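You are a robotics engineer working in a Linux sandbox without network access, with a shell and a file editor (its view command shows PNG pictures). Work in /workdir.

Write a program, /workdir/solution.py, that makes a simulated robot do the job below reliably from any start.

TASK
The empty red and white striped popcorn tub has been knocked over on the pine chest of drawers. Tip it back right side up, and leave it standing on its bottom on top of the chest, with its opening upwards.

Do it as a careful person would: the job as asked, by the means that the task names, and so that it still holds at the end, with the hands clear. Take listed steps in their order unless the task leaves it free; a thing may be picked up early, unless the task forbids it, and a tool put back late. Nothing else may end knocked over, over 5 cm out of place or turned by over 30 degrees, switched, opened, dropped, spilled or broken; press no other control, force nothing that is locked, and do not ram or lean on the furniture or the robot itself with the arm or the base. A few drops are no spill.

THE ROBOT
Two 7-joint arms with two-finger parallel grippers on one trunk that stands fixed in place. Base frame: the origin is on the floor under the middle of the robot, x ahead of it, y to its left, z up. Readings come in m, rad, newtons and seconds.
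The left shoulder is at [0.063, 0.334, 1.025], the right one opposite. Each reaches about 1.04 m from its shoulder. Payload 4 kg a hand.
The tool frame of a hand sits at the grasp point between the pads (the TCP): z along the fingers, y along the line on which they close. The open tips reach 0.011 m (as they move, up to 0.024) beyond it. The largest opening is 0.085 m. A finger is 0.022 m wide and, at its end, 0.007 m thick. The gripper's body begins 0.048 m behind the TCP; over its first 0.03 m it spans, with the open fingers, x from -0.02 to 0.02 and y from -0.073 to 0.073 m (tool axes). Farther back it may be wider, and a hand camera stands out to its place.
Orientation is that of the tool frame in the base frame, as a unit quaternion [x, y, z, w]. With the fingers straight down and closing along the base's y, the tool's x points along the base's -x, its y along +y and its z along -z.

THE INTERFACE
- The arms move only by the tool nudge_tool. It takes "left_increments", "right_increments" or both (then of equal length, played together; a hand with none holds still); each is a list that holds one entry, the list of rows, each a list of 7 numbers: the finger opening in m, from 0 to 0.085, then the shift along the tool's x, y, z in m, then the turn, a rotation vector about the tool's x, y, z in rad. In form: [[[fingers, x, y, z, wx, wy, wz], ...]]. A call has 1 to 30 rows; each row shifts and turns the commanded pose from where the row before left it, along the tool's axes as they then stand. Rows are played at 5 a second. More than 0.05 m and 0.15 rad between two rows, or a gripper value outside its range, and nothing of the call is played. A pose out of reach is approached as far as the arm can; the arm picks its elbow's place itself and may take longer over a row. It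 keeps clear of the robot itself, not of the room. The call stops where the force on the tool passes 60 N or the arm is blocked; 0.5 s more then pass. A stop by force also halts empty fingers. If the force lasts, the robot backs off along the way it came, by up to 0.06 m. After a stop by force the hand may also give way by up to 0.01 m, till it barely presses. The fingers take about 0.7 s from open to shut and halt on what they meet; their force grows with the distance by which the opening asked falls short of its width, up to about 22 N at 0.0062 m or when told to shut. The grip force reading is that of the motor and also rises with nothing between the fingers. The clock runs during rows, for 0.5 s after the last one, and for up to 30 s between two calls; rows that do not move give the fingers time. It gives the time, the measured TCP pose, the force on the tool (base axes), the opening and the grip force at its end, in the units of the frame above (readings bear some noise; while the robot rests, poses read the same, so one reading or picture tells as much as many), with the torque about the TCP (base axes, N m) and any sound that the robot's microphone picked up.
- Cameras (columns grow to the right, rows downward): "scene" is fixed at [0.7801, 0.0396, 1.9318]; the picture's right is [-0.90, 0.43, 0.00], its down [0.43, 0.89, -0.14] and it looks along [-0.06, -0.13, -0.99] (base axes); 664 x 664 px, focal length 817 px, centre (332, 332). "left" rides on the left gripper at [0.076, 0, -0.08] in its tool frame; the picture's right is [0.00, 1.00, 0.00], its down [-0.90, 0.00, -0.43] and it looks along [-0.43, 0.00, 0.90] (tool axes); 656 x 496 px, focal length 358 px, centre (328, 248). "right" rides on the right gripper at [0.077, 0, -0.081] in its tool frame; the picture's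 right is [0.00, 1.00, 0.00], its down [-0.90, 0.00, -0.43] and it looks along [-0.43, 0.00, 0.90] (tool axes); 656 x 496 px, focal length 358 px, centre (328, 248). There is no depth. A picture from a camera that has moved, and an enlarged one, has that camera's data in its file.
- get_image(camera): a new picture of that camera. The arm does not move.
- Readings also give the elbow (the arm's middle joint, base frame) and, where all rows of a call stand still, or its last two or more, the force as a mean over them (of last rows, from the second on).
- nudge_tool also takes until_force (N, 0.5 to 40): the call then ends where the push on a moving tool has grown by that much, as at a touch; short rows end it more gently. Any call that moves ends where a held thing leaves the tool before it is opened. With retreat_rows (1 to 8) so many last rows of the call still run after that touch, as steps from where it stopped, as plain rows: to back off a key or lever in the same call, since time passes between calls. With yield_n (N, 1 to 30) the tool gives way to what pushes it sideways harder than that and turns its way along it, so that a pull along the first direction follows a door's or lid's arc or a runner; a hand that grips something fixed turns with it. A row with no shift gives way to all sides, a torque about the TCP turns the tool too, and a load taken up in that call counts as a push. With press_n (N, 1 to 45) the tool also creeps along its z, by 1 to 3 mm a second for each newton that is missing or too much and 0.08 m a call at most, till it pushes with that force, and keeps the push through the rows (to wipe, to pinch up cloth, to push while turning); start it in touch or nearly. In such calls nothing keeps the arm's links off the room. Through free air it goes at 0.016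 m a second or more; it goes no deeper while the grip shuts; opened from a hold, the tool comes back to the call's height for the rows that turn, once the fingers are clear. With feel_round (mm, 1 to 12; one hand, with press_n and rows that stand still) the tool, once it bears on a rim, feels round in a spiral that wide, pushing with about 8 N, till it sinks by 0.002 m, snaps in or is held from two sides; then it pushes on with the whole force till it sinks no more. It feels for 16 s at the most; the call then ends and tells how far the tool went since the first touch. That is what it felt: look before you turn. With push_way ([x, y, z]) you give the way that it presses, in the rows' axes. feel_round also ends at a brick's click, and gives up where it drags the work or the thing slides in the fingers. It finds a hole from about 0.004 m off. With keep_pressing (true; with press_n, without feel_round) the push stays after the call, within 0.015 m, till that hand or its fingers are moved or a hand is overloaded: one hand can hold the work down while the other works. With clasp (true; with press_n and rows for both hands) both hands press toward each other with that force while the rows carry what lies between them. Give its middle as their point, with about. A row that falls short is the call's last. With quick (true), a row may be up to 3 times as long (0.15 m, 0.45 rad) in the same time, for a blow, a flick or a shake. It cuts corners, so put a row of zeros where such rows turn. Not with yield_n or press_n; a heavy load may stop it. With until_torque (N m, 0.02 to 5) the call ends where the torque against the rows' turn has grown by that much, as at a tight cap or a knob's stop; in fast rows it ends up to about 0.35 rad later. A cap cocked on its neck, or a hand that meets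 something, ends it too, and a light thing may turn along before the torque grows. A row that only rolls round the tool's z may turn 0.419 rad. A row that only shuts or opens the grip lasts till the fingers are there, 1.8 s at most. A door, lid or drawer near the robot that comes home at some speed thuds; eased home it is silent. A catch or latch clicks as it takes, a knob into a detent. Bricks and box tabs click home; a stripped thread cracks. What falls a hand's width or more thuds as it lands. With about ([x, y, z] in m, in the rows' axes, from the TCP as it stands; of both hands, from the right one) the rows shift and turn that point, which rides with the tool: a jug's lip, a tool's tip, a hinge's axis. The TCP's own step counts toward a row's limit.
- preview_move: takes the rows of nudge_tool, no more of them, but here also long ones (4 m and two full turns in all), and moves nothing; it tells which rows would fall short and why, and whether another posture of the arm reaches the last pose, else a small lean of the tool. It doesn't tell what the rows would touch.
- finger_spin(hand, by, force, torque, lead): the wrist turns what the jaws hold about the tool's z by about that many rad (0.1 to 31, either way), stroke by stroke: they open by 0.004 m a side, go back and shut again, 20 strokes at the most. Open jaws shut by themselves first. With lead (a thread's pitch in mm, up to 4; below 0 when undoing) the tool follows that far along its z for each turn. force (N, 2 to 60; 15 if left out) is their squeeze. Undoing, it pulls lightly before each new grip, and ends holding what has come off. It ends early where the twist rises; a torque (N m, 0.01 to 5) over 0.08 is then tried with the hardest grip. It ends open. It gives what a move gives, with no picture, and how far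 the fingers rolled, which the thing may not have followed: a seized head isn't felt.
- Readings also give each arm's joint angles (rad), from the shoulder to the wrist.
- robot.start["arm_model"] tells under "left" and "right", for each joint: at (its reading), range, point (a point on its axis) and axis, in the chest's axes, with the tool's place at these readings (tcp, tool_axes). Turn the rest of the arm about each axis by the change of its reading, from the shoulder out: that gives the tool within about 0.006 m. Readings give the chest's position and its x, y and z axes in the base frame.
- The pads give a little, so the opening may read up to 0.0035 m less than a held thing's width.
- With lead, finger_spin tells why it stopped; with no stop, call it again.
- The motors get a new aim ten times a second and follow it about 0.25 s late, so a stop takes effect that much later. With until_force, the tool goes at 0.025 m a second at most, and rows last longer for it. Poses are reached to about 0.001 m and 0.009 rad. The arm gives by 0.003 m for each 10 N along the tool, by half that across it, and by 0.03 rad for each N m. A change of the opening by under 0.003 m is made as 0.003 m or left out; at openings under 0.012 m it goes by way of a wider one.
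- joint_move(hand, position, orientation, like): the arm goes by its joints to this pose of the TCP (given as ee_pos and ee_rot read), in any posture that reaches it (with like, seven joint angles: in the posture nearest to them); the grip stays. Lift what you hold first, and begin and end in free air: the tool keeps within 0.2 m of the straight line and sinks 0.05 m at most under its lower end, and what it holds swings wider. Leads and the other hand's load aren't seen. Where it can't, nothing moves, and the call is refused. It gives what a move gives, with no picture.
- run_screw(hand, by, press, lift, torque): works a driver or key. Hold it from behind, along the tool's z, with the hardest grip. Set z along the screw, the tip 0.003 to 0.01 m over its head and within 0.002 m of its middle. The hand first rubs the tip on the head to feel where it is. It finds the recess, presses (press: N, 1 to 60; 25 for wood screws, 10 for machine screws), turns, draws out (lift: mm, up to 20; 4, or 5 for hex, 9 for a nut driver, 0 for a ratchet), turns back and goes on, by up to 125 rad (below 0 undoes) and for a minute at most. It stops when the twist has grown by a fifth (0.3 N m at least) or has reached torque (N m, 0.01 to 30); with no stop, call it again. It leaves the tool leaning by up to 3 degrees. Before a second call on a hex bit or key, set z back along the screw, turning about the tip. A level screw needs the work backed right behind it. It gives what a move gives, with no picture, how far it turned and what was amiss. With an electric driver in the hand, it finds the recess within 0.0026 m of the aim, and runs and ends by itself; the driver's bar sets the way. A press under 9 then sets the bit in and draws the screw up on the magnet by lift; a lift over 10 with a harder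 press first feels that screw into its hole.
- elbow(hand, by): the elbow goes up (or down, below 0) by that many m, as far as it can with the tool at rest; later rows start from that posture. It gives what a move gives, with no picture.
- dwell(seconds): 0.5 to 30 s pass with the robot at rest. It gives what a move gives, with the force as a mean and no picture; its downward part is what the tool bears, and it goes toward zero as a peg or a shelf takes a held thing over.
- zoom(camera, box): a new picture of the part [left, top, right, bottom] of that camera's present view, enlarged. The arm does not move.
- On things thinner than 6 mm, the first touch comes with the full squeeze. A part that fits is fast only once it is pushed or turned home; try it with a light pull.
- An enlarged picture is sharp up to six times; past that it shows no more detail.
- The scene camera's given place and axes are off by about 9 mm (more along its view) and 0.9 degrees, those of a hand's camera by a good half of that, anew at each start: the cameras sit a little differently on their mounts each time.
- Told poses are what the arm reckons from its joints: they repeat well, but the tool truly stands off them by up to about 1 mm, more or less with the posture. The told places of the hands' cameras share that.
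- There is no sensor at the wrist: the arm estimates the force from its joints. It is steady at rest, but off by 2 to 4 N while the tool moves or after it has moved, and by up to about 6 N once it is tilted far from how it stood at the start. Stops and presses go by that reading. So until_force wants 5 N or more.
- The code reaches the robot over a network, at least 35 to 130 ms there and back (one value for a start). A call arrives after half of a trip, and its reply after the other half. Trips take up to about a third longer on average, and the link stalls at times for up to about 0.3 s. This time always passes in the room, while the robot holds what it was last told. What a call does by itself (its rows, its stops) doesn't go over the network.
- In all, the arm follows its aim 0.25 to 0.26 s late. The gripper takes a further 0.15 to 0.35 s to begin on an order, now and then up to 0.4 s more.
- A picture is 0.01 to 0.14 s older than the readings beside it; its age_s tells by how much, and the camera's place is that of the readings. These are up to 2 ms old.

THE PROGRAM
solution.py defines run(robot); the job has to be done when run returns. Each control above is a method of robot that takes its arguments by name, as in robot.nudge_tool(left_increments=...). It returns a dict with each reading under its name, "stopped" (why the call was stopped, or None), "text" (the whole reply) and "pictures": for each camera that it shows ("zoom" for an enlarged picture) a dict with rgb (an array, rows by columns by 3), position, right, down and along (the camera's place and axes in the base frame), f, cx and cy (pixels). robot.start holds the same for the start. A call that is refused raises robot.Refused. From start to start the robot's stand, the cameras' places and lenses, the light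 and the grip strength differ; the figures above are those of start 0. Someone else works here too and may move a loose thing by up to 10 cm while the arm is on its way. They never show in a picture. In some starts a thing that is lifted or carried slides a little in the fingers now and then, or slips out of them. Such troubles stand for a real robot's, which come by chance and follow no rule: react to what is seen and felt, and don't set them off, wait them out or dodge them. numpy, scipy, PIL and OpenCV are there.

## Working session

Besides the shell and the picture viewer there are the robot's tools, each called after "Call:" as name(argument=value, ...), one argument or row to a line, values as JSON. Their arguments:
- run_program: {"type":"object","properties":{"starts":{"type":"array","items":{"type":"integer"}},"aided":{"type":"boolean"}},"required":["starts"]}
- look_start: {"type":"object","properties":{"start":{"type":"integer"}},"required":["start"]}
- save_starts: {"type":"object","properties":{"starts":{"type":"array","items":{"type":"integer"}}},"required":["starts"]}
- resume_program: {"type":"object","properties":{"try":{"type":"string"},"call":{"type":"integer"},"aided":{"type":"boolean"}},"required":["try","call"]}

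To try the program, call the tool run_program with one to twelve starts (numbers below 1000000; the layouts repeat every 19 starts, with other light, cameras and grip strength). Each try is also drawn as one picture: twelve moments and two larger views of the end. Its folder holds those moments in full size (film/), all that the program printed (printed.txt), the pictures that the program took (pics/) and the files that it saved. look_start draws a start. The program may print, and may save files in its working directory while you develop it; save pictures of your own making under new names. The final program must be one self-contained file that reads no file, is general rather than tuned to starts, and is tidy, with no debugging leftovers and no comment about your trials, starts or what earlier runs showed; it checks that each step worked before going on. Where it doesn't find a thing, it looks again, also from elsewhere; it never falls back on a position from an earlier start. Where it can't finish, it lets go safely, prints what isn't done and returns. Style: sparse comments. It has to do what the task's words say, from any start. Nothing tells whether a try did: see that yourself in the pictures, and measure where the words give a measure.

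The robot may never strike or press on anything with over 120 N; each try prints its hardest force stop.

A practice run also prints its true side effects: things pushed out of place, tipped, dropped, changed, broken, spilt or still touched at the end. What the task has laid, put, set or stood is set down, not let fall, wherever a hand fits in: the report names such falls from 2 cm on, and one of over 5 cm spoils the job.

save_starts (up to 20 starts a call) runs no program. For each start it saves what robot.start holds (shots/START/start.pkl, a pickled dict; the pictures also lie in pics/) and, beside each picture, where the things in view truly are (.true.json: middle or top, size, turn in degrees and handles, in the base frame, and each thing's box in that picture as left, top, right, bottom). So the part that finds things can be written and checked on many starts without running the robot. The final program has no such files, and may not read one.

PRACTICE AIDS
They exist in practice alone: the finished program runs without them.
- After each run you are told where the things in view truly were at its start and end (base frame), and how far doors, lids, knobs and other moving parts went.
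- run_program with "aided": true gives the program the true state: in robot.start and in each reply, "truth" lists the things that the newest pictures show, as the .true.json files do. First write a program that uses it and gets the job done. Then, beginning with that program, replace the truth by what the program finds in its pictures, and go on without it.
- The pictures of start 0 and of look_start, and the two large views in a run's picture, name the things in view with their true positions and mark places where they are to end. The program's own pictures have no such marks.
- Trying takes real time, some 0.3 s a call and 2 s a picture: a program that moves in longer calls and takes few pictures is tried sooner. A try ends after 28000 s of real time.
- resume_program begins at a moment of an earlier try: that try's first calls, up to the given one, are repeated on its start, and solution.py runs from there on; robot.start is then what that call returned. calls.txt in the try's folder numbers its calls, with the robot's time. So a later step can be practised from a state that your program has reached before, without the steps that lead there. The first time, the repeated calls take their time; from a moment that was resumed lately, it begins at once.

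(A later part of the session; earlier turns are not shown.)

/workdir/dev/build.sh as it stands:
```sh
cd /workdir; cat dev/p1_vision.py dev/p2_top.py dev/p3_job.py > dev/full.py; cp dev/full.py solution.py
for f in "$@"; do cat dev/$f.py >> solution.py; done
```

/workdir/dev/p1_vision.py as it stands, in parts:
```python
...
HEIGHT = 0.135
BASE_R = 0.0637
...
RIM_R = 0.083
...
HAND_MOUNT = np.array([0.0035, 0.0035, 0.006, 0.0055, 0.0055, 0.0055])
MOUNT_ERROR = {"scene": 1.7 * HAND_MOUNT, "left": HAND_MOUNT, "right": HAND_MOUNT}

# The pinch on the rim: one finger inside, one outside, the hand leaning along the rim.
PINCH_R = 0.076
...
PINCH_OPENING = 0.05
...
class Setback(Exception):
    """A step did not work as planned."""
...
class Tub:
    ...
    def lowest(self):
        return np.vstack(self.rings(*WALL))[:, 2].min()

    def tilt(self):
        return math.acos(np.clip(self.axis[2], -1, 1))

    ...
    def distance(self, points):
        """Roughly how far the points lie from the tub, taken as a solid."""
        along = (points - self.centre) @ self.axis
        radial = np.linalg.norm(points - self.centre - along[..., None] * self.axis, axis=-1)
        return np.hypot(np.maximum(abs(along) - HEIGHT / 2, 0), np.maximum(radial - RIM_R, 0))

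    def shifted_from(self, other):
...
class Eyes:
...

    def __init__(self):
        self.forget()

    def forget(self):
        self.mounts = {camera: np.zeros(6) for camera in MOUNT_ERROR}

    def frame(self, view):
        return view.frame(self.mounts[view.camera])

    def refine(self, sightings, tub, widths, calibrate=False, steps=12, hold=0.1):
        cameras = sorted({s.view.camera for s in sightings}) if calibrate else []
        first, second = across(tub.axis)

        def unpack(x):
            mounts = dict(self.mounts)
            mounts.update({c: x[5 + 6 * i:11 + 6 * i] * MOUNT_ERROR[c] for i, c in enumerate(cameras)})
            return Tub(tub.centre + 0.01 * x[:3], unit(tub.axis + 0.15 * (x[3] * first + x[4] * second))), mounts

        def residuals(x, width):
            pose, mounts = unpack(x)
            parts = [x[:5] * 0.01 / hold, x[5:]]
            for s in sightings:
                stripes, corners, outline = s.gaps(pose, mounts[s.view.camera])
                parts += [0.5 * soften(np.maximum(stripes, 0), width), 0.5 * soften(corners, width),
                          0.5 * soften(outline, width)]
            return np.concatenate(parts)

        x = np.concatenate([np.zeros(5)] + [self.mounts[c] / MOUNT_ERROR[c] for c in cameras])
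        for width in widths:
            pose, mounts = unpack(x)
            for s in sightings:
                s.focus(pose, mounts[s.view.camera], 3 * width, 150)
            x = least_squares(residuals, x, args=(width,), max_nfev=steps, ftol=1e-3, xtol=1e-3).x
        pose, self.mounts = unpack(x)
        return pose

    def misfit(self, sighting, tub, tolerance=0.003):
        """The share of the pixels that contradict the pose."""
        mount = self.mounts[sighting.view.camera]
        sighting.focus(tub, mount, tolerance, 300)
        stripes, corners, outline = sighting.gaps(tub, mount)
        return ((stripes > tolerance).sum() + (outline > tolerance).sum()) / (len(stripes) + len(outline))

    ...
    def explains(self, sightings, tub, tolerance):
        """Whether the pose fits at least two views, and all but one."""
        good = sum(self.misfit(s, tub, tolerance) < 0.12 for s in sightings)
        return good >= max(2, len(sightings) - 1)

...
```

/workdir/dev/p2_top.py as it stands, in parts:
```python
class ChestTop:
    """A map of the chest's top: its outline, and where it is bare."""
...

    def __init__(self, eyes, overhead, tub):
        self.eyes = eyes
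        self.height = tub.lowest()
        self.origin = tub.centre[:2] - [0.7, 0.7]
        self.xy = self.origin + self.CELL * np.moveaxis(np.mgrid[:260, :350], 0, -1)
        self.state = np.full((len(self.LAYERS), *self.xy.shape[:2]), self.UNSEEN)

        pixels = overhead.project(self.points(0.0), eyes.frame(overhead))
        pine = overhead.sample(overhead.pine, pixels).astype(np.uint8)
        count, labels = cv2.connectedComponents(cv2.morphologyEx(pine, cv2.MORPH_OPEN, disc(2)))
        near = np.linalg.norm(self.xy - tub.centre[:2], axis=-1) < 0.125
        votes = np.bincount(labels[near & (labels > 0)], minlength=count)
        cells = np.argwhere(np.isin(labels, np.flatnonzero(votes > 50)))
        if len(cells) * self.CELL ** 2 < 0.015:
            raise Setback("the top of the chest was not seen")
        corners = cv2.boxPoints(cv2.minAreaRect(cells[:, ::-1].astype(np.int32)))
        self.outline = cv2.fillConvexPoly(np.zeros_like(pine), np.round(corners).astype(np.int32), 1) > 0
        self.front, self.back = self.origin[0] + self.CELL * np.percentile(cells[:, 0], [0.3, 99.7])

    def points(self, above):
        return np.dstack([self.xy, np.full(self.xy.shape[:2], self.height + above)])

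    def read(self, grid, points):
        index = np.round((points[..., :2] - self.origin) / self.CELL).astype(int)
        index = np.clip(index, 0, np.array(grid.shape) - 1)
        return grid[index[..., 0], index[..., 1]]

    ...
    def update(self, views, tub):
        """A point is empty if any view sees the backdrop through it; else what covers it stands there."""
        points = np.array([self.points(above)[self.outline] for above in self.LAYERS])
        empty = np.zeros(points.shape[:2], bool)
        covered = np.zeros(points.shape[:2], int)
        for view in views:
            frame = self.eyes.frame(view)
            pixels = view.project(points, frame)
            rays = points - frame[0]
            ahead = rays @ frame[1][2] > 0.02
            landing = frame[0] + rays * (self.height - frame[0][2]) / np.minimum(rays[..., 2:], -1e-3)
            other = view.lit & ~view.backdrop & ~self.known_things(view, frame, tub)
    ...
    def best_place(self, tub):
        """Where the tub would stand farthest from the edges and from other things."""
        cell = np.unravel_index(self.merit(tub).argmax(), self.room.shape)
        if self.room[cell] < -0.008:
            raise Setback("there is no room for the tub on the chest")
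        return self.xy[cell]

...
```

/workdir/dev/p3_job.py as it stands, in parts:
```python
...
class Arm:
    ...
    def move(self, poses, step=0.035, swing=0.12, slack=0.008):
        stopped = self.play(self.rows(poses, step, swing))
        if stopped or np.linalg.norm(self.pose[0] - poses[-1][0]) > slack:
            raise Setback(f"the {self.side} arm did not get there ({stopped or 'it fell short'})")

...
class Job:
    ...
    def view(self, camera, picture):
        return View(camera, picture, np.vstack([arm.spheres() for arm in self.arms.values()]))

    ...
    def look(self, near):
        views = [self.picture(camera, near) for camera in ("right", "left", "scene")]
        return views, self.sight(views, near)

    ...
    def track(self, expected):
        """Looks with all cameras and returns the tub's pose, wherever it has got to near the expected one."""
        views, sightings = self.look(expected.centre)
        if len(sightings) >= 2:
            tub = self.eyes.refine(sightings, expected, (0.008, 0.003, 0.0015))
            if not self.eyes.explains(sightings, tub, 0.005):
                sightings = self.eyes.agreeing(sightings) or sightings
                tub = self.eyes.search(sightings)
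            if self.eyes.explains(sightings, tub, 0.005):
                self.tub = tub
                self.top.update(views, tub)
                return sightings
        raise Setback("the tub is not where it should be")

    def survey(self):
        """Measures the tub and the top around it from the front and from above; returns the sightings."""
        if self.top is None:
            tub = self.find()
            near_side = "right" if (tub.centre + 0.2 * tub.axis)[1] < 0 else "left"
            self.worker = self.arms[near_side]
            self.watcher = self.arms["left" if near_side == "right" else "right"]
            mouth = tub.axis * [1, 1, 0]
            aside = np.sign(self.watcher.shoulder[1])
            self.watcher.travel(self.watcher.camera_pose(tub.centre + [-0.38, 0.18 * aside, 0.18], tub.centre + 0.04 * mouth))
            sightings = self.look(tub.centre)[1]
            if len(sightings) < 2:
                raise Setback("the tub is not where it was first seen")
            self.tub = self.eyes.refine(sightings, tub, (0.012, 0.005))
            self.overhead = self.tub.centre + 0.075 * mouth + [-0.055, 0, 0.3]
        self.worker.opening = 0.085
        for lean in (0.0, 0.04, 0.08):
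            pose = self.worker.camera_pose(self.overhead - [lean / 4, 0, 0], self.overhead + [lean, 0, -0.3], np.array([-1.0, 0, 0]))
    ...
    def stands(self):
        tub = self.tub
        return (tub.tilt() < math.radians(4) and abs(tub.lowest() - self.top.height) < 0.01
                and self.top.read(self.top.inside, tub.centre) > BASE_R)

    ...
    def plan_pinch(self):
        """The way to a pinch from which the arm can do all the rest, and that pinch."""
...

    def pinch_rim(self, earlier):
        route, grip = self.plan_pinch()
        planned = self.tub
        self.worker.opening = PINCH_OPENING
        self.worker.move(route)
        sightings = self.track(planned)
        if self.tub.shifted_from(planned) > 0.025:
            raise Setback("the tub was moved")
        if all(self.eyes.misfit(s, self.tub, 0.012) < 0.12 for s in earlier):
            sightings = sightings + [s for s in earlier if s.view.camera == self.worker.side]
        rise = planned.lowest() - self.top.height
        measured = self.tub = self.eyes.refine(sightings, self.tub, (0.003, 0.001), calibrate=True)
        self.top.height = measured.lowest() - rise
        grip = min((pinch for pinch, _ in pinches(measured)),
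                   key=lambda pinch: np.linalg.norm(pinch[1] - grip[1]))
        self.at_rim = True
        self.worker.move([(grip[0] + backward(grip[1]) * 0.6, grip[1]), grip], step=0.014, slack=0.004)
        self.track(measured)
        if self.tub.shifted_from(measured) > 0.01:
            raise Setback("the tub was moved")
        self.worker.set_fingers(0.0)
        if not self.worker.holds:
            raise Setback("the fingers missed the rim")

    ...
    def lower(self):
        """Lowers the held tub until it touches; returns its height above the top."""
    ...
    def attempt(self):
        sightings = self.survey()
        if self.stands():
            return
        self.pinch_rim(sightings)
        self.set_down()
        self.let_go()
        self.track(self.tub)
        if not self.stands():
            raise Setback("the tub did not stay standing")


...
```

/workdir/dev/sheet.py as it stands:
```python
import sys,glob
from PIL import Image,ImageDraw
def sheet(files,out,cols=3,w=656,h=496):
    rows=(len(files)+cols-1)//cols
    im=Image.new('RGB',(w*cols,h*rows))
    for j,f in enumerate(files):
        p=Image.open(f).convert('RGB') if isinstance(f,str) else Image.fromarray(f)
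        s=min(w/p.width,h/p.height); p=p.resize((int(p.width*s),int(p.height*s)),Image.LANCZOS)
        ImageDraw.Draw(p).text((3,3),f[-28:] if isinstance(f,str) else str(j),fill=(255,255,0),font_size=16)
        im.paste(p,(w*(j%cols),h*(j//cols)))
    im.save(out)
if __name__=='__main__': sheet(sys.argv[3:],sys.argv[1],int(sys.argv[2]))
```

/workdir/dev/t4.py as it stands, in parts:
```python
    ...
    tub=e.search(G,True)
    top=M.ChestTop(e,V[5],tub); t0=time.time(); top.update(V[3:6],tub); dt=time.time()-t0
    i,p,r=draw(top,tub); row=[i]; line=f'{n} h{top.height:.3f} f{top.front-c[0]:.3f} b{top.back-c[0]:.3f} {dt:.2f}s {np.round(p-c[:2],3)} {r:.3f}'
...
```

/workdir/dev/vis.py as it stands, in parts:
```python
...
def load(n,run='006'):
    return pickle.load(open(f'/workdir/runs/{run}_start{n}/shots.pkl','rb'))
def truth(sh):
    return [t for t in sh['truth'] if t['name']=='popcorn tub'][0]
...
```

View /workdir/v/s.png

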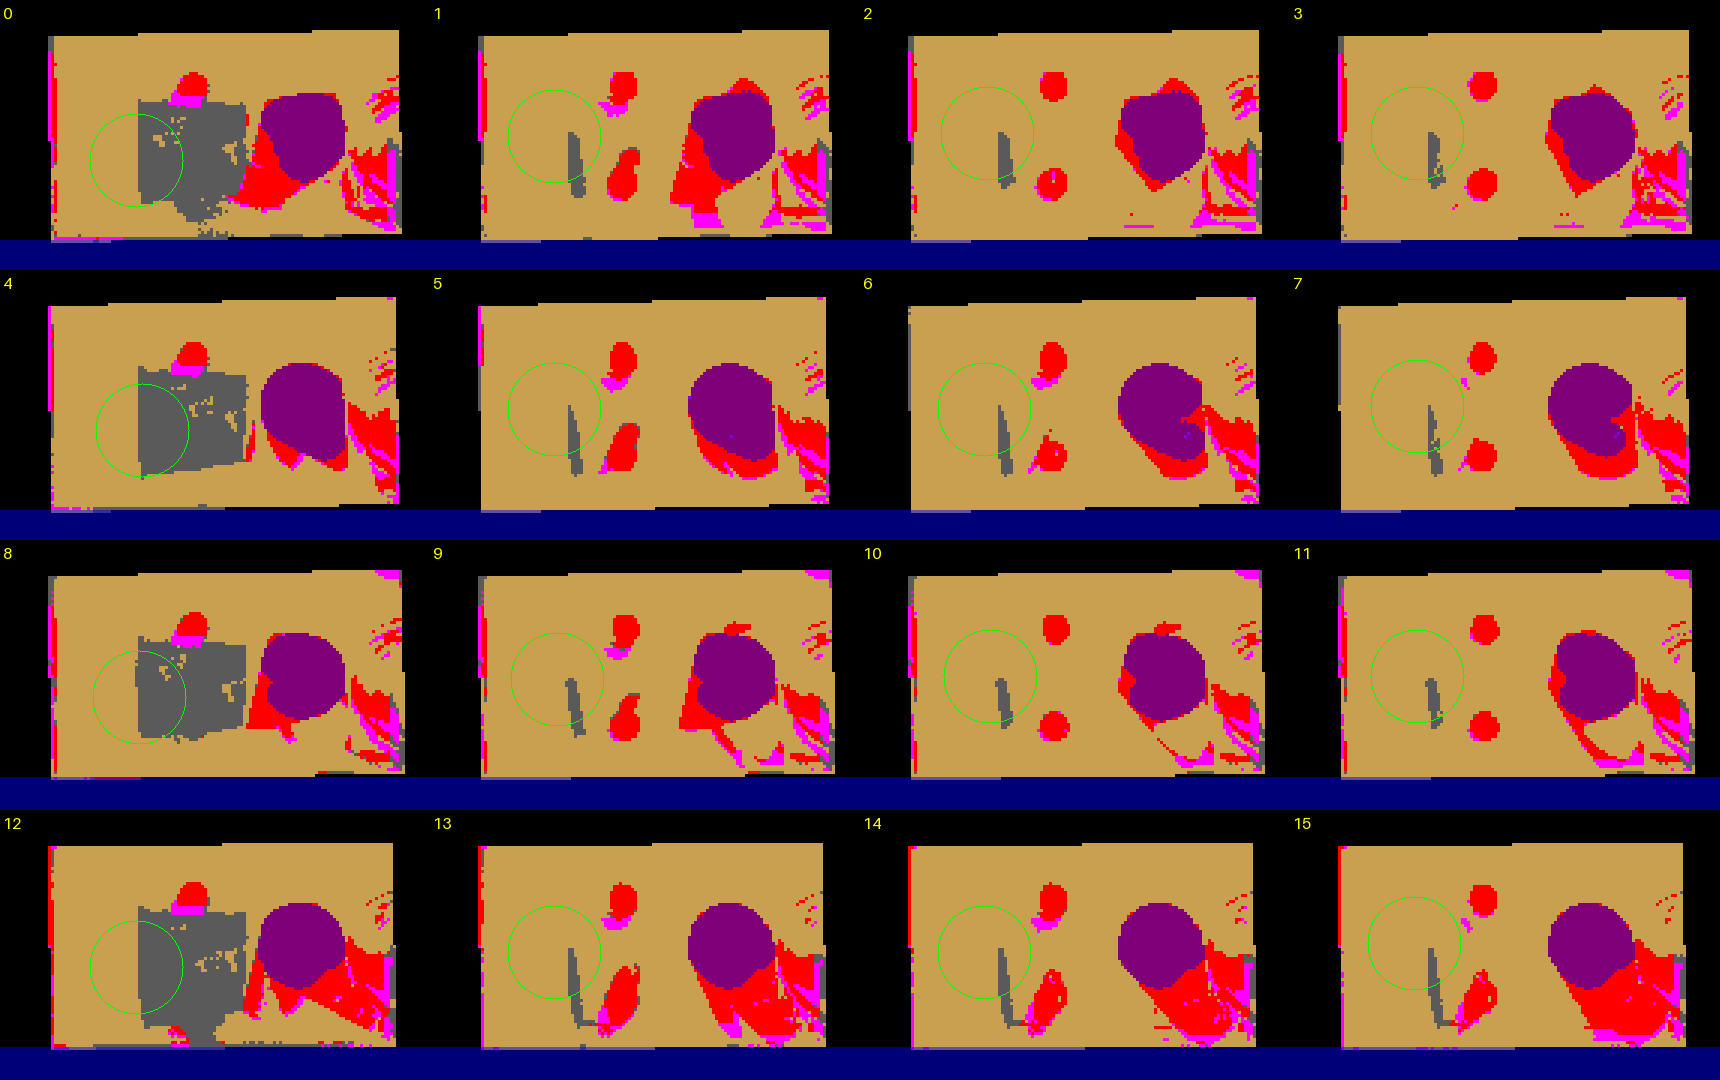

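```bash
cd /workdir && python3 - <<'E'
p='dev/p3_job.py'; s=open(p).read()
s=s.replace('''            if self.eyes.explains(sightings, tub, 0.005):
                self.tub = tub
                self.top.update(views, tub)
                return sightings
''','''            if self.eyes.explains(sightings, tub, 0.005):
                sightings = [s for s in sightings if self.eyes.misfit(s, tub, 0.005) < MISFIT]
                self.tub = self.eyes.refine(sightings, tub, (0.003, 0.0015))
                self.top.update(views, self.tub)
                return sightings
''')
s=s.replace("0.012) < 0.12 for","0.012) < MISFIT for")
open(p,'w').write(s)
p='dev/p1_vision.py'; s=open(p).read()
s=s.replace("tolerance) < 0.12 for","tolerance) < MISFIT for")
s=s.replace('''MOUNT_ERROR = {"scene": 1.7 * HAND_MOUNT, "left": HAND_MOUNT, "right": HAND_MOUNT}
''','''MOUNT_ERROR = {"scene": 1.7 * HAND_MOUNT, "left": HAND_MOUNT, "right": HAND_MOUNT}
MISFIT = 0.12
''')
open(p,'w').write(s)
E
cat > dev/log.py <<'E'


import pickle as _pk, time as _tm, traceback as _tb
_LOG=open('log.txt','w'); _SH=[]
def _log(*a): print(*a,file=_LOG,flush=True)
class _Spy:
    def __init__(s,r): s._r=r; s.start=r.start; s.Refused=r.Refused; s.truth=None; s.n=0; s.state=dict(r.start); s.hook=None
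    def __getattr__(s,k):
        f=getattr(s._r,k)
        def call(**kw):
            if s.hook: s.hook(s,k,kw)
            s.n+=1
            rep=f(**kw)
            if rep.get('truth'):
                s.truth=[t for t in rep['truth'] if t['name']=='popcorn tub'] or s.truth
            if 'clock' in rep: s.state.update(rep)
            if k=='nudge_tool':
                h='left' if 'left_increments' in kw else 'right'
                _log(f'  #{s.n} nudge {h} {len(kw[h+"_increments"][0])} t={rep["clock"]} p={rep[h+"_ee_pos"]} F={rep[h+"_force"]} w={rep[h+"_width"]} g={rep[h+"_grip_force"]} q={rep[h+"_joint angles"]} stop={rep["stopped"]}', [l for l in rep['text'].split('\n') if 'sound' in l.lower() or 'heard' in l.lower()] or '')
            elif k=='preview_move': _log(f'  #{s.n} preview',rep['text'][:260].replace('\n',' | '))
            elif k in('get_image','zoom'):
                _SH.append(dict(n=s.n,cam=kw['camera'],pic=list(rep['pictures'].values())[0],truth=rep.get('truth'),state={a:b for a,b in s.state.items() if a.startswith(('left','right'))}))
            return rep
        return call
def _wrap(name):
    f=getattr(Job,name)
    def g(self,*a,**k):
        t0=_tm.process_time()
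        try: r=f(self,*a,**k)
        except Exception as e:
            _log(name,'RAISED',repr(e)); raise
        tub=r if isinstance(r,Tub) else self.tub
        line=f'{name} #{self.robot.n} cpu {_tm.process_time()-t0:.1f}'
        if tub is not None: line+=f' c={np.round(tub.centre,4)} tilt={math.degrees(tub.tilt()):.1f} ax={np.round(tub.axis,2)} low={tub.lowest():.4f}'
        if self.top is not None: line+=f' top={self.top.height:.4f}'
        if name in('track','survey'): line+=' '+' '.join(f'{s.view.camera[0]}{self.eyes.misfit(s,tub,0.004):.2f}' for s in r)
        if self.robot.truth and name in('track','survey','find'): t=self.robot.truth[0]; line+=f' ERR {np.round((tub.centre-t["centre"])*1000,1)} {math.degrees(tub.tilt())-t["tilt"]:.1f}'
        _log(line); return r
    setattr(Job,name,g)
for _n in('find','track','survey','plan_pinch','pinch_rim','tip_up','lower','set_down','let_go','withdraw'): _wrap(_n)
_run=run
_HOOK=None
def run(robot):
    spy=_Spy(robot); spy.hook=_HOOK
    try: _run(spy)
    finally: _pk.dump(_SH,open('shots.pkl','wb'))
E
sh dev/build.sh log
```

```text
(no output)
```

Call:
run_program(
  starts=[0],
  aided=true,
)

```text
start 0: the program ran to its end; ended at 50 s after 45 calls; force stops 0; side effects: none; picture: runs/008_start0/film.png
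truly, at the start (base frame, m): popcorn tub middle [0.87, -0.127, 0.769], turned -90.0 degrees; pine chest top top [0.872, -0.012, 0.697], turned -90.0 degrees
truly, at the end (base frame, m): popcorn tub middle [0.835, -0.226, 0.765], turned -79.0 degrees; pine chest top top [0.872, -0.012, 0.697], turned -90.0 degrees; tealight middle [0.805, -0.13, 0.705], turned -90.0 degrees; kitchen roll middle [0.87, 0.015, 0.812], turned -90.0 degrees; lamp pull chain middle [0.868, 0.135, 0.954], slid to -0.0 (shut 0.0, open 0.02); table lamp middle [0.872, 0.153, 0.935], turned -90.0 degrees; tealight middle [0.935, -0.13, 0.705], turned -90.0 degrees; maraca middle [0.834, -0.564, 0.999], turned -81.0 degrees; table lamp shade middle [0.872, 0.17, 1.117], turned to -0.0 degrees (shut 0.0, open 360.0); top chest drawer middle [0.822, -0.012, 0.563], slid to 0.0 (shut 0.0, open 0.19); ceramic cactus ornament middle [0.835, -0.521, 0.71], turned -90.0 degrees
truly, parts that move: lamp pull chain slides from 0 (shut) to 20 (open) mm: -0 at the start, -0 to -0 on the way, -0 at the end; table lamp shade turns from 0 (shut) to 360 (open) degrees: -0 at the start, -0 to -0 on the way, -0 at the end; top chest drawer slides from 0 (shut) to 190 (open) mm: 0 at the start, 0 to 0 on the way, 0 at the end
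The tub stands upright on the chest.
```

```bash
cd /workdir && cat runs/008_start0/log.txt
```

```text
find #3 cpu 3.7 c=[ 0.8631 -0.1209  0.7658] tilt=84.0 ax=[ 0.   -0.99  0.1 ] low=0.6926 ERR [-6.9  6.1 -3.2] 1.0
  #4 preview every row is in reach
  #5 nudge left 11 t=6.9 p=[0.5783, 0.0047, 0.9379] F=[1.4, -3.0, -2.8] w=0.0851 g=0.0 q=[0.625, 0.473, 0.072, 1.932, 0.417, -0.002, 2.674] stop=None 
  #9 preview every row is in reach
  #10 nudge right 30 t=13.9 p=[0.7441, -0.1931, 0.9673] F=[-2.5, 1.9, -1.2] w=0.0851 g=0.1 q=[0.099, 0.719, -0.278, 1.187, 0.394, 0.857, -0.475] stop=None 
  #11 nudge right 1 t=15.4 p=[0.774, -0.1942, 0.9607] F=[-0.7, 2.4, -2.0] w=0.0851 g=0.0 q=[0.103, 0.794, -0.274, 1.063, 0.391, 0.895, -0.44] stop=None 
survey #14 cpu 7.6 c=[ 0.8733 -0.1293  0.7632] tilt=83.5 ax=[ 0.01 -0.99  0.11] low=0.6906 top=0.6906 r0.00 l0.00 s0.00 ERR [ 3.3 -2.3 -5.8] 0.5
  #15 preview every row is in reach
plan_pinch #15 cpu 0.0 c=[ 0.8733 -0.1293  0.7632] tilt=83.5 ax=[ 0.01 -0.99  0.11] low=0.6906 top=0.6906
  #16 nudge right 29 t=25.9 p=[0.7702, -0.2618, 0.8495] F=[2.0, 4.7, -2.1] w=0.0504 g=0.1 q=[-0.44, 1.326, -0.229, 1.468, 1.257, -1.269, 1.669] stop=None 
track #19 cpu 0.3 c=[ 0.8734 -0.1248  0.7743] tilt=85.4 ax=[ 0.02 -1.    0.08] low=0.6994 top=0.6906 r0.10 s0.00 ERR [3.4 2.2 5.3] 2.4
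  #20 nudge right 10 t=29.1 p=[0.8526, -0.173, 0.8482] F=[0.2, 3.4, -2.9] w=0.0499 g=0.0 q=[-0.25, 1.391, -0.279, 1.218, 1.14, -1.086, 1.576] stop=None 
track #23 cpu 0.3 c=[ 0.8714 -0.1272  0.7645] tilt=82.7 ax=[-0.01 -0.99  0.13] low=0.6927 top=0.6962 r0.00 l0.00 s0.00 ERR [ 1.4 -0.2 -4.5] -0.3
  #24 nudge right 2 t=32.2 p=[0.853, -0.1727, 0.8485] F=[0.1, 3.6, -0.7] w=0.006 g=20.5 q=[-0.248, 1.393, -0.279, 1.216, 1.14, -1.086, 1.574] stop=None 
pinch_rim #24 cpu 0.9 c=[ 0.8714 -0.1272  0.7645] tilt=82.7 ax=[-0.01 -0.99  0.13] low=0.6927 top=0.6962
  #25 preview every row is in reach
  #26 nudge right 11 t=35.1 p=[0.8654, -0.1336, 0.9114] F=[0.7, 4.2, -3.1] w=0.006 g=21.0 q=[-0.003, 1.042, 0.014, 1.154, 1.588, -0.726, 1.328] stop=None 
track #29 cpu 0.3 c=[ 0.8868 -0.1482  0.817 ] tilt=41.5 ax=[ 0.13 -0.65  0.75] low=0.7242 top=0.6962 r0.00 l0.00 s0.00 ERR [ 0.8 -1.2 -4. ] 0.5
  #30 preview every row is in reach
  #31 nudge right 13 t=39.0 p=[0.8038, -0.1569, 0.8517] F=[-0.9, 3.1, -1.4] w=0.006 g=20.9 q=[0.267, 0.88, 0.138, 1.504, 1.276, -0.187, 2.054] stop=None 
track #34 cpu 0.3 c=[ 0.8353 -0.226   0.7931] tilt=1.8 ax=[0.02 0.02 1.  ] low=0.7236 top=0.6962 r0.00 l0.00 ERR [ 0.3 -0.  -2.9] 0.8
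tip_up #34 cpu 0.6 c=[ 0.8353 -0.226   0.7931] tilt=1.8 ax=[0.02 0.02 1.  ] low=0.7236 top=0.6962
  #35 nudge right 3 t=40.6 p=[0.804, -0.1567, 0.8344] F=[-1.2, 3.2, -1.7] w=0.006 g=20.9 q=[0.309, 0.915, 0.211, 1.51, 1.161, -0.241, 2.128] stop=None 
  #36 nudge right 10 t=43.2 p=[0.8041, -0.1572, 0.8219] F=[-2.9, 1.3, 3.7] w=0.006 g=21.1 q=[0.337, 0.942, 0.26, 1.513, 1.091, -0.276, 2.171] stop=None 
lower #36 cpu 0.0 c=[ 0.8356 -0.2266  0.7636] tilt=1.8 ax=[0.02 0.03 1.  ] low=0.6941 top=0.6962
track #39 cpu 0.2 c=[ 0.836  -0.2259  0.7629] tilt=1.3 ax=[0.02 0.01 1.  ] low=0.6940 top=0.6962 r0.00 l0.00 ERR [ 1.  -0.9 -3.1] 0.3
set_down #39 cpu 0.9 c=[ 0.836  -0.2259  0.7629] tilt=1.3 ax=[0.02 0.01 1.  ] low=0.6940 top=0.6962
  #40 nudge right 2 t=45.6 p=[0.804, -0.1572, 0.8218] F=[-1.0, 1.5, -2.2] w=0.04 g=0.0 q=[0.337, 0.941, 0.258, 1.513, 1.093, -0.276, 2.169] stop=None 
  #41 nudge right 8 t=48.0 p=[0.7203, -0.1852, 0.9096] F=[-1.3, 2.4, -2.0] w=0.04 g=0.0 q=[0.351, 0.646, 0.283, 1.81, 1.136, -0.288, 2.196] stop=None 
let_go #41 cpu 0.0 c=[ 0.836  -0.2259  0.7629] tilt=1.3 ax=[0.02 0.01 1.  ] low=0.6940 top=0.6962
track #44 cpu 0.3 c=[ 0.8371 -0.2268  0.7611] tilt=1.3 ax=[ 0.02 -0.    1.  ] low=0.6921 top=0.6962 r0.06 l0.00 ERR [ 2.1 -0.8 -3.9] 1.3
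  #45 nudge right 3 t=49.6 p=[0.6574, -0.1852, 0.9456] F=[-1.3, 2.5, -2.6] w=0.04 g=0.0 q=[0.426, 0.478, 0.326, 1.988, 1.086, -0.269, 2.253] stop=None 
withdraw #45 cpu 0.0 c=[ 0.8371 -0.2268  0.7611] tilt=1.3 ax=[ 0.02 -0.    1.  ] low=0.6921 top=0.6962
```

View /workdir/runs/008_start0/film.png

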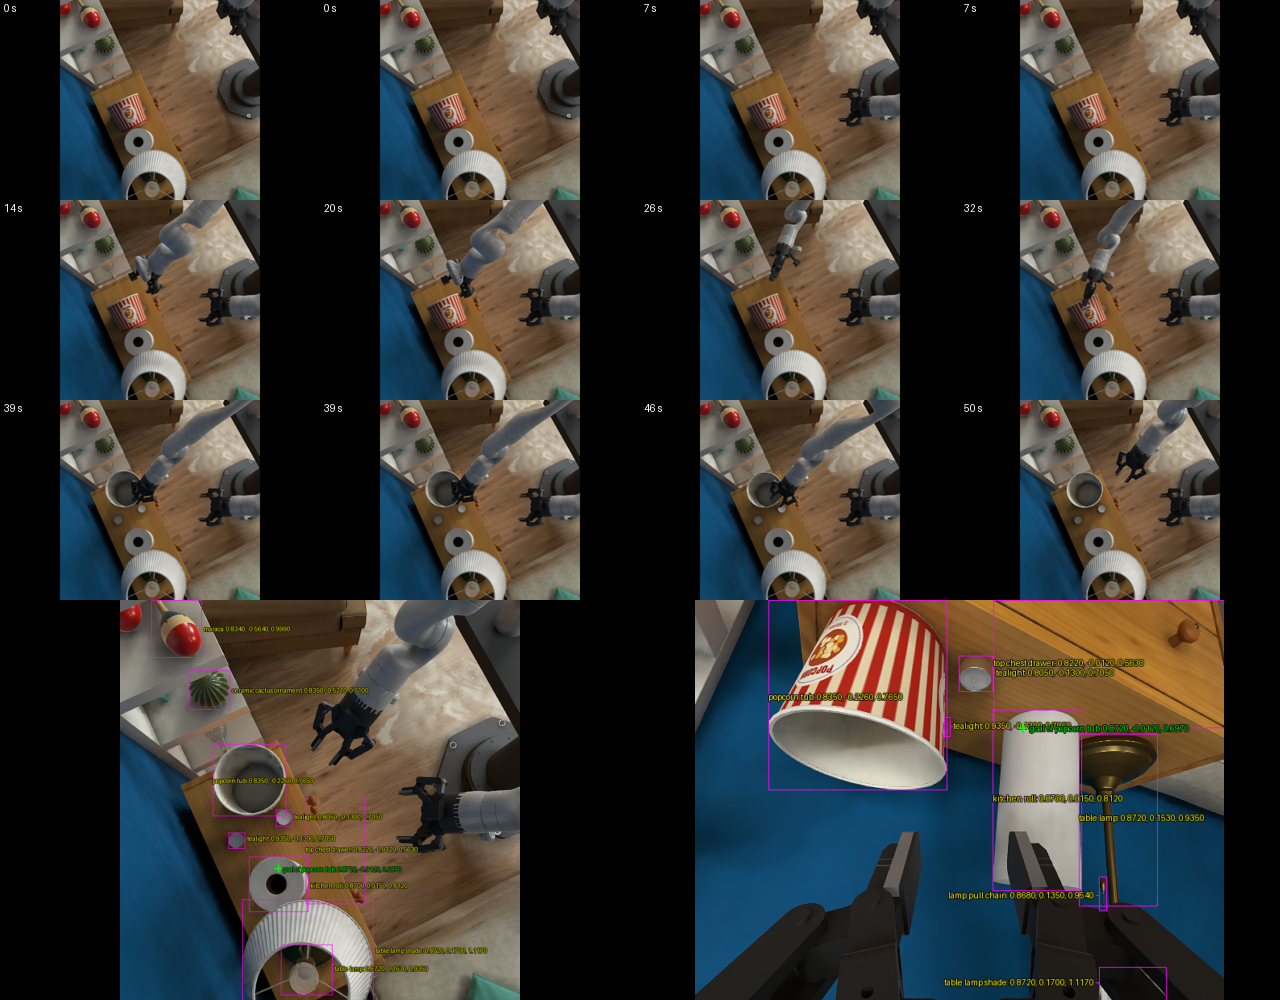

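```bash
cd /workdir && python3 - <<'E'
p='dev/log.py'; s=open(p).read()
s=s.replace("        _log(line); return r\n","""        if name in('track','survey'): _MAPS.append(_draw(self.top,tub)); line+=f' place={np.round(self.top.best_place(tub),3)}'
        _log(line); return r
""")
s=s.replace("def _wrap(name):",'''_MAPS=[]
def _draw(top,tub):
    col=np.array([[90,90,90],[200,160,80],[255,0,0]],np.uint8)
    im=col[top.state[1]]; im[~top.outline]=0; im[(top.state[0]==2)&(top.state[1]!=2)]=(255,0,255); im[(top.to_tall==0)]=im[(top.to_tall==0)]//2+np.array([0,0,120],np.uint8)
    im=cv2.resize(im,None,fx=3,fy=3,interpolation=cv2.INTER_NEAREST)
    try:
        p=top.best_place(tub); q=((p-top.origin)/top.CELL*3+1).astype(int)
        cv2.circle(im,(int(q[1]),int(q[0])),int(BASE_R/top.CELL*3),(0,255,0),1)
    except Setback: pass
    return im[390:660,330:760]
def _wrap(name):''')
s=s.replace("finally: _pk.dump(_SH,open('shots.pkl','wb'))","finally: _pk.dump(_SH,open('shots.pkl','wb')); _pk.dump(_MAPS,open('maps.pkl','wb'))")
open(p,'w').write(s)
E
sh dev/build.sh log
python3 - <<'E'
import sys,pickle;sys.path.insert(0,'/workdir/dev')
from sheet import sheet
S=pickle.load(open('/workdir/runs/008_start0/shots.pkl','rb'))
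print([(s['n'],s['cam']) for s in S])
sheet([s['pic']['rgb'] for s in S if s['n'] in(12,13,14,17,18,19,27,28,29,32,33,34)],'/workdir/v/s.png',3,520,400)
E
```

```text
[(1, 'scene'), (2, 'right'), (3, 'left'), (6, 'right'), (7, 'left'), (8, 'scene'), (12, 'right'), (13, 'left'), (14, 'scene'), (17, 'right'), (18, 'left'), (19, 'scene'), (21, 'right'), (22, 'left'), (23, 'scene'), (27, 'right'), (28, 'left'), (29, 'scene'), (32, 'right'), (33, 'left'), (34, 'scene'), (37, 'right'), (38, 'left'), (39, 'scene'), (42, 'right'), (43, 'left'), (44, 'scene')]
```

View /workdir/v/s.png

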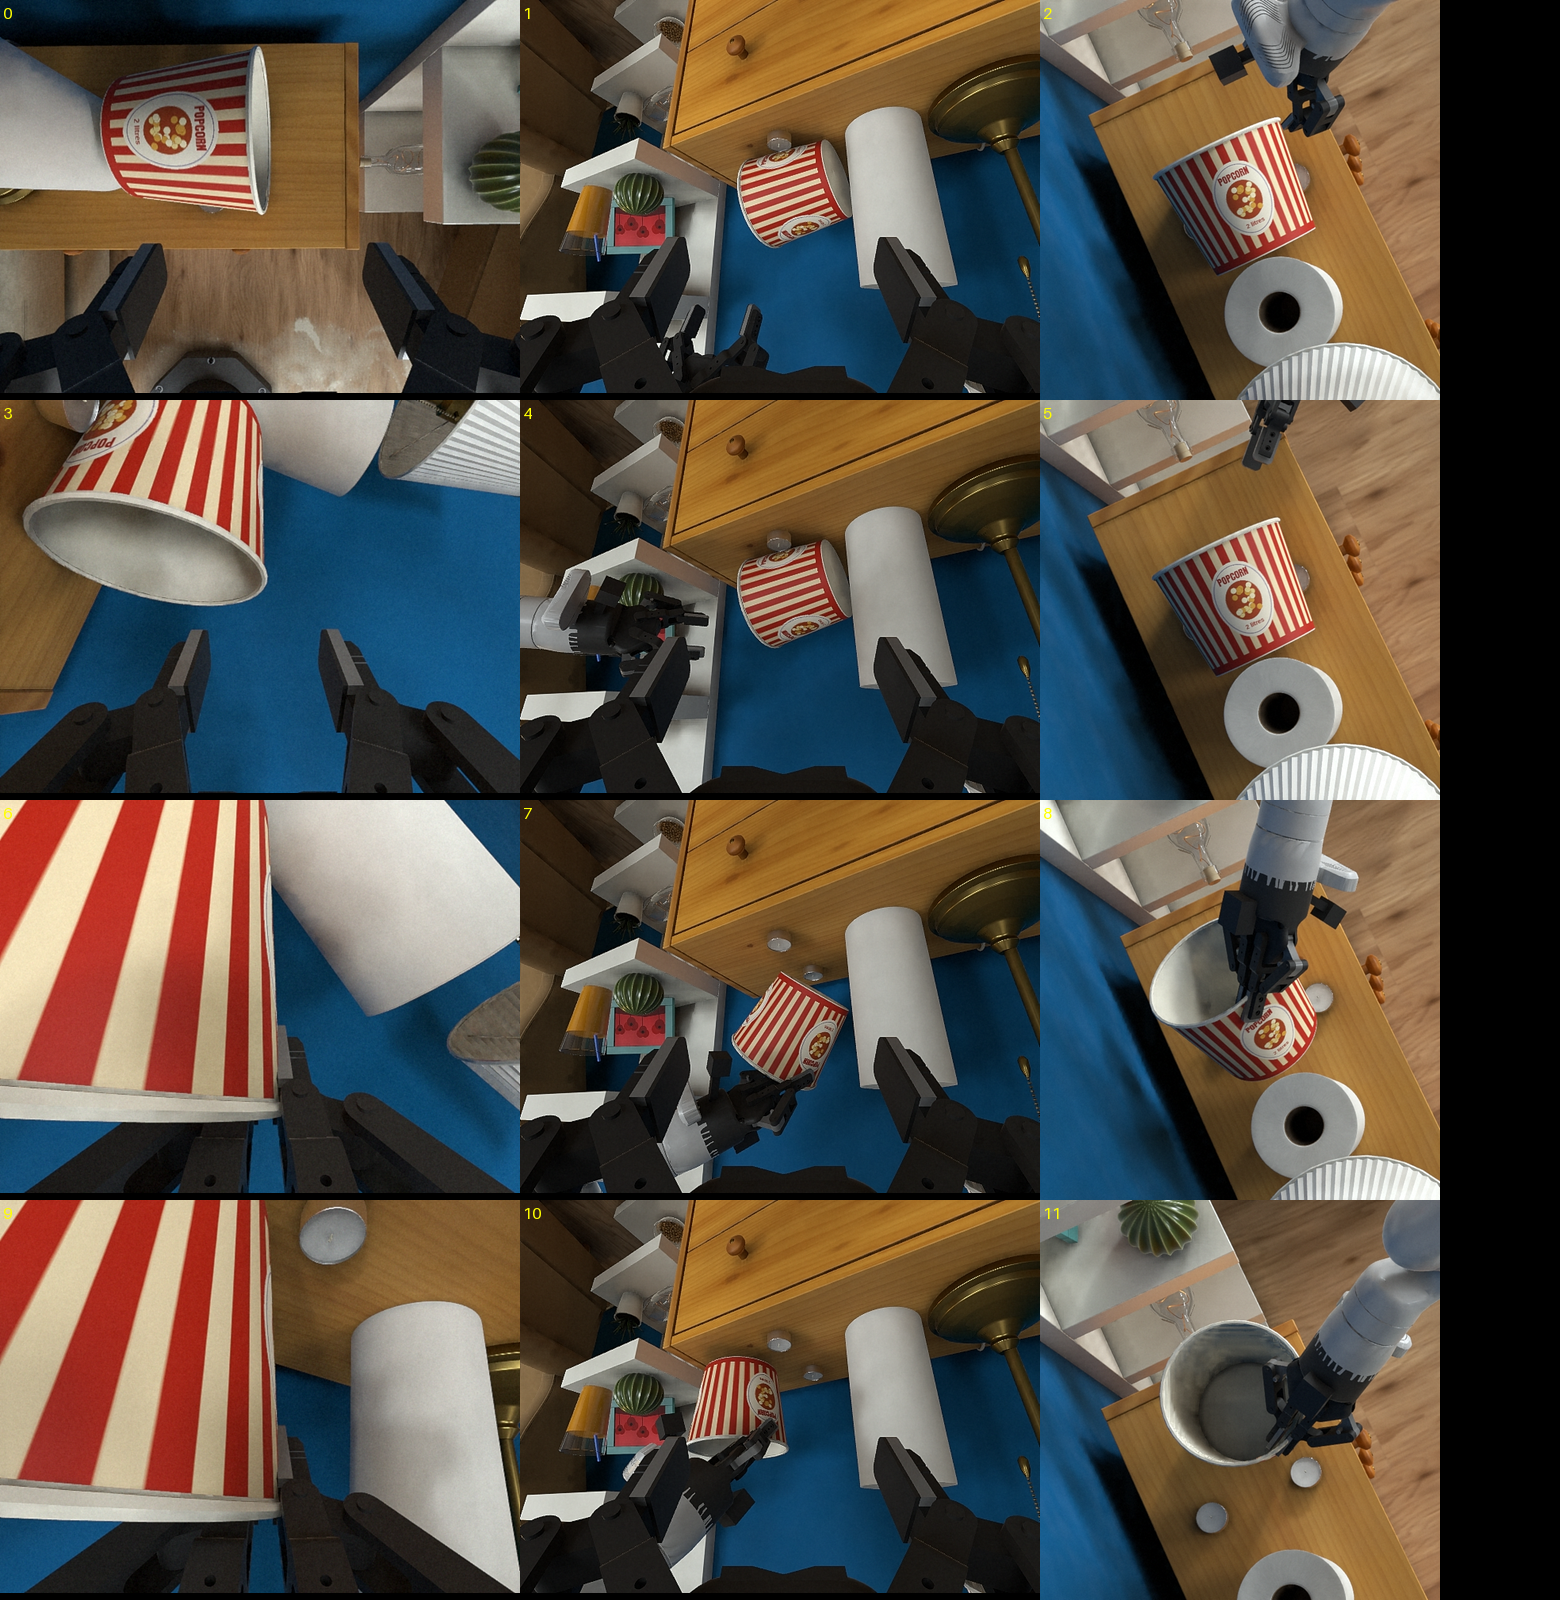

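```bash
cd /workdir && python3 - <<'E'
p='dev/p1_vision.py'; s=open(p).read()
s=s.replace('''        return np.hypot(np.maximum(abs(along) - HEIGHT / 2, 0), np.maximum(radial - RIM_R, 0))
''','''        radius = np.interp(along, [-HEIGHT / 2, HEIGHT / 2], [BASE_R, RIM_R])
        return np.hypot(np.maximum(abs(along) - HEIGHT / 2, 0), np.maximum(radial - radius, 0))
''')
s=s.replace('''    def forget(self):
        self.mounts = {camera: np.zeros(6) for camera in MOUNT_ERROR}
''','''    def forget(self):
        """Falls back on the last trusted mounts."""
        self.mounts = dict(self.trusted)

    def trust(self):
        self.trusted, self.firmness = dict(self.mounts), 2.5
''')
s=s.replace('''    def __init__(self):
        self.forget()
''','''    def __init__(self):
        self.trusted, self.firmness = {camera: np.zeros(6) for camera in MOUNT_ERROR}, 1.0
        self.forget()
''')
s=s.replace('''            mounts.update({c: x[5 + 6 * i:11 + 6 * i] * MOUNT_ERROR[c] for i, c in enumerate(cameras)})
''','''            mounts.update({c: self.trusted[c] + x[5 + 6 * i:11 + 6 * i] * MOUNT_ERROR[c] for i, c in enumerate(cameras)})
''')
s=s.replace("parts = [x[:5] * 0.01 / hold, x[5:]]","parts = [0.1 * x[:5], self.firmness * x[5:]]").replace(", steps=12, hold=0.1):",", steps=12):")
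s=s.replace("[self.mounts[c] / MOUNT_ERROR[c] for c in cameras]","[(self.mounts[c] - self.trusted[c]) / MOUNT_ERROR[c] for c in cameras]")
open(p,'w').write(s)

p='dev/p2_top.py'; s=open(p).read()
s=s.replace('''    def __init__(self, eyes, overhead, tub):
        self.eyes = eyes
        self.height = tub.lowest()
''','''    def __init__(self, eyes, overhead, tub, height):
        self.eyes, self.height = eyes, height
''')
s=s.replace("empty = np.zeros(points.shape[:2], bool)","empty = tub.distance(points) == 0")
open(p,'w').write(s)
p='dev/t4.py'; s=open(p).read()
s=s.replace("M.ChestTop(e,V[5],tub)","M.ChestTop(e,V[5],tub,tub.lowest())")
open(p,'w').write(s)

p='dev/p3_job.py'; s=open(p).read()
s=s.replace('''        if self.top is None:
            self.top = ChestTop(self.eyes, next(v for v in views if v.camera == self.worker.side), tub)
        if abs(tub.lowest() - self.top.height) > 0.05:
            raise Setback("the tub is not on the chest")
        self.tub = tub
        self.top.update(views, tub)
        return sightings
''','''        height = self.top.height if self.top else tub.lowest()
        if abs(tub.lowest() - height) > 0.05:
            raise Setback("the tub is not on the chest")
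        self.chart(views, tub, height)
        return views, sightings

    def chart(self, views, tub, height):
        overhead = next(view for view in views if view.camera == self.worker.side)
        self.tub, self.top = tub, ChestTop(self.eyes, overhead, tub, height)
        self.top.update(views, tub)

    def measure(self, earlier_views, earlier):
        """Sharpens the survey with a look from close by, provided that the tub has stayed put."""
        views, sightings = self.look(self.tub.centre)
        tub = self.eyes.refine(earlier + sightings, self.tub, (0.006, 0.003, 0.001), calibrate=True)
        if not (self.eyes.explains(earlier, tub, 0.004) and self.eyes.explains(sightings, tub, 0.004)):
            self.eyes.forget()
            raise Setback("the tub was moved")
        self.eyes.trust()
        self.chart(earlier_views, tub, self.top.height + tub.lowest() - self.tub.lowest())
        self.top.update(views, tub)
''')
i=s.index("    def pinch_rim(self, earlier):"); j=s.index("        grip = min((pinch for")
s=s[:i]+'''    def pinch_rim(self, survey):
        route, grip = self.plan_pinch()
        self.worker.opening = PINCH_OPENING
        self.worker.move(route)
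        self.measure(*survey)
        measured = self.tub
'''+s[j:]
s=s.replace('''        sightings = self.survey()
        if self.stands():
            return
        self.pinch_rim(sightings)
''','''        survey = self.survey()
        if self.stands():
            return
        self.pinch_rim(survey)
''')
open(p,'w').write(s)
p='dev/log.py'; s=open(p).read()
s=s.replace("""        if name in('track','survey'): line+=' '+' '.join(f'{s.view.camera[0]}{self.eyes.misfit(s,tub,0.004):.2f}' for s in r)""","""        if name in('track','survey'): line+=' '+' '.join(f'{s.view.camera[0]}{self.eyes.misfit(s,tub,0.004):.2f}' for s in (r if name=='track' else r[1]))""")
s=s.replace("name in('track','survey','find')","name in('track','survey','find','measure')").replace("if name in('track','survey'): _MAPS","if name in('track','survey','measure'): _MAPS").replace("'survey','plan_pinch'","'survey','measure','plan_pinch'")
s=s.replace("            elif k=='preview_move'","                if 'until_force' in kw or rep['stopped']: _log('     TEXT',[l for l in rep['text'].split('\\n') if not l.startswith(('left_','right_','chest','clock'))], [x for x in rep if not x.startswith(('left_','right_','chest'))])\n            elif k=='preview_move'")
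open(p,'w').write(s)
E
sh dev/build.sh log; python3 dev/t4.py
```

```text
100 h0.701 f-0.128 b0.141 0.04s [-0.015 -0.106] 0.016 | [ 2  2 -1] 0.4 [0.0, 0.0, 0.03] [ 0.001 -0.09 ] 0.026 | [ 4  2 -2] 0.5 [0.0, 0.0] [ 0.001 -0.09 ] 0.027 | [ 3  1 -2] 0.2 [0.0, 0.0, 0.0] [ 0.001 -0.09 ] 0.025 0.2s
101 h0.702 f-0.138 b0.134 0.02s [-0.026 -0.103] 0.016 | [-3  0  2] 0.1 [0.0, 0.0, 0.03] [-0.002 -0.091] 0.024 | [-5  1  2] 0.1 [0.0, 0.0] [-0.002 -0.091] 0.024 | [-2  0  2] 0.8 [0.04, 0.0, 0.0] [-0.002 -0.091] 0.024 0.2s
102 h0.700 f-0.129 b0.139 0.02s [-0.013 -0.107] 0.015 | [-1  0  2] 0.1 [0.0, 0.0, 0.05] [ 0.003 -0.095] 0.025 | [0 0 2] 0.6 [0.0, 0.0, 0.08] [-0.001 -0.095] 0.027 | [ 0 -1  2] 0.1 [0.0, 0.0, 0.0] [-0.001 -0.095] 0.026 0.2s
103 h0.700 f-0.139 b0.133 0.02s [-0.023 -0.107] 0.016 | [-3 -1  0] -0.5 [0.0, 0.0, 0.0] [-0.003 -0.091] 0.025 | [-3  0  1] -0.2 [0.0, 0.0] [-0.003 -0.091] 0.025 | [-1  0  1] 0.2 [0.02, 0.0] [-0.003 -0.091] 0.025 0.1s
104 h0.696 f-0.139 b0.133 0.02s [-0.007 -0.105] 0.021 | [-2 -2  1] 0.8 [0.0, 0.01, 0.0] [-0.007 -0.093] 0.025 | [-4  0  2] -0.9 [0.0, 0.0] [-0.007 -0.093] 0.025 | [-1 -1  3] 0.7 [0.03, 0.0, 0.0] [-0.003 -0.093] 0.027 0.2s
105 h0.706 f-0.138 b0.130 0.02s [-0.01  -0.097] 0.020 | [-2 -2  5] 0.5 [0.0, 0.0, 0.1] [-0.006 -0.089] 0.024 | [-8  2  6] 0.9 [0.01, 0.0] [-0.006 -0.089] 0.024 | [-5  1  5] 0.2 [0.02, 0.0] [-0.006 -0.093] 0.024 0.1s
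106 h0.691 f-0.136 b0.132 0.02s [-0.004 -0.101] 0.021 | [ 0  1 -3] -0.0 [0.0, 0.0, 0.0] [-0.    -0.089] 0.027 | [ 4  0 -4] 1.1 [0.0, 0.0] [-0.    -0.089] 0.027 | [ 1  0 -2] 0.9 [0.0, 0.0, 0.0] [-0.    -0.093] 0.025 0.2s
107 h0.692 f-0.134 b0.138 0.02s [-0.014 -0.106] 0.019 | [ 2  1 -2] 0.4 [0.0, 0.0, 0.0] [ 0.002 -0.09 ] 0.025 | [ 3  0 -3] 0.9 [0.0, 0.0, 0.36] [-0.002 -0.09 ] 0.025 | [ 2  0 -2] 0.4 [0.02, 0.0, 0.0] [ 0.002 -0.094] 0.025 0.2s
108 h0.699 f-0.130 b0.138 0.02s [-0.002 -0.103] 0.020 | [-1  0  1] 0.1 [0.0, 0.0, 0.03] [-0.002 -0.095] 0.028 | [-3  1  1] -0.1 [0.0, 0.0] [-0.002 -0.095] 0.028 | [-1  0  1] 0.1 [0.04, 0.0, 0.0] [ 0.002 -0.095] 0.025 0.2s
109 h0.701 f-0.135 b0.129 0.02s [-0.015 -0.104] 0.017 | [-2  0  2] 0.4 [0.0, 0.0, 0.03] [-0.003 -0.092] 0.025 | [-3  1  1] 0.8 [0.0, 0.0] [-0.003 -0.092] 0.025 | [-3  2  2] 0.6 [0.03, 0.0] [-0.007 -0.096] 0.025 0.1s
110 h0.698 f-0.134 b0.134 0.02s [-0.018 -0.103] 0.019 | [0 0 1] -0.4 [0.0, 0.0, 0.04] [ 0.002 -0.091] 0.025 | [-1  1  0] 0.6 [0.0, 0.0] [-0.002 -0.091] 0.028 | [-1  0  0] 0.4 [0.01, 0.0] [ 0.002 -0.091] 0.025 0.1s
111 h0.695 f-0.131 b0.133 0.02s [-0.015 -0.11 ] 0.015 | [-2 -1  0] -0.3 [0.0, 0.0, 0.08] [-0.003 -0.094] 0.027 | [ 0 -4 -3] 2.4 [0.02, 0.0, 0.25] [ 0.001 -0.094] 0.025 | [-2 -1  1] 0.8 [0.03, 0.0, 0.0] [-0.003 -0.094] 0.028 0.2s
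```

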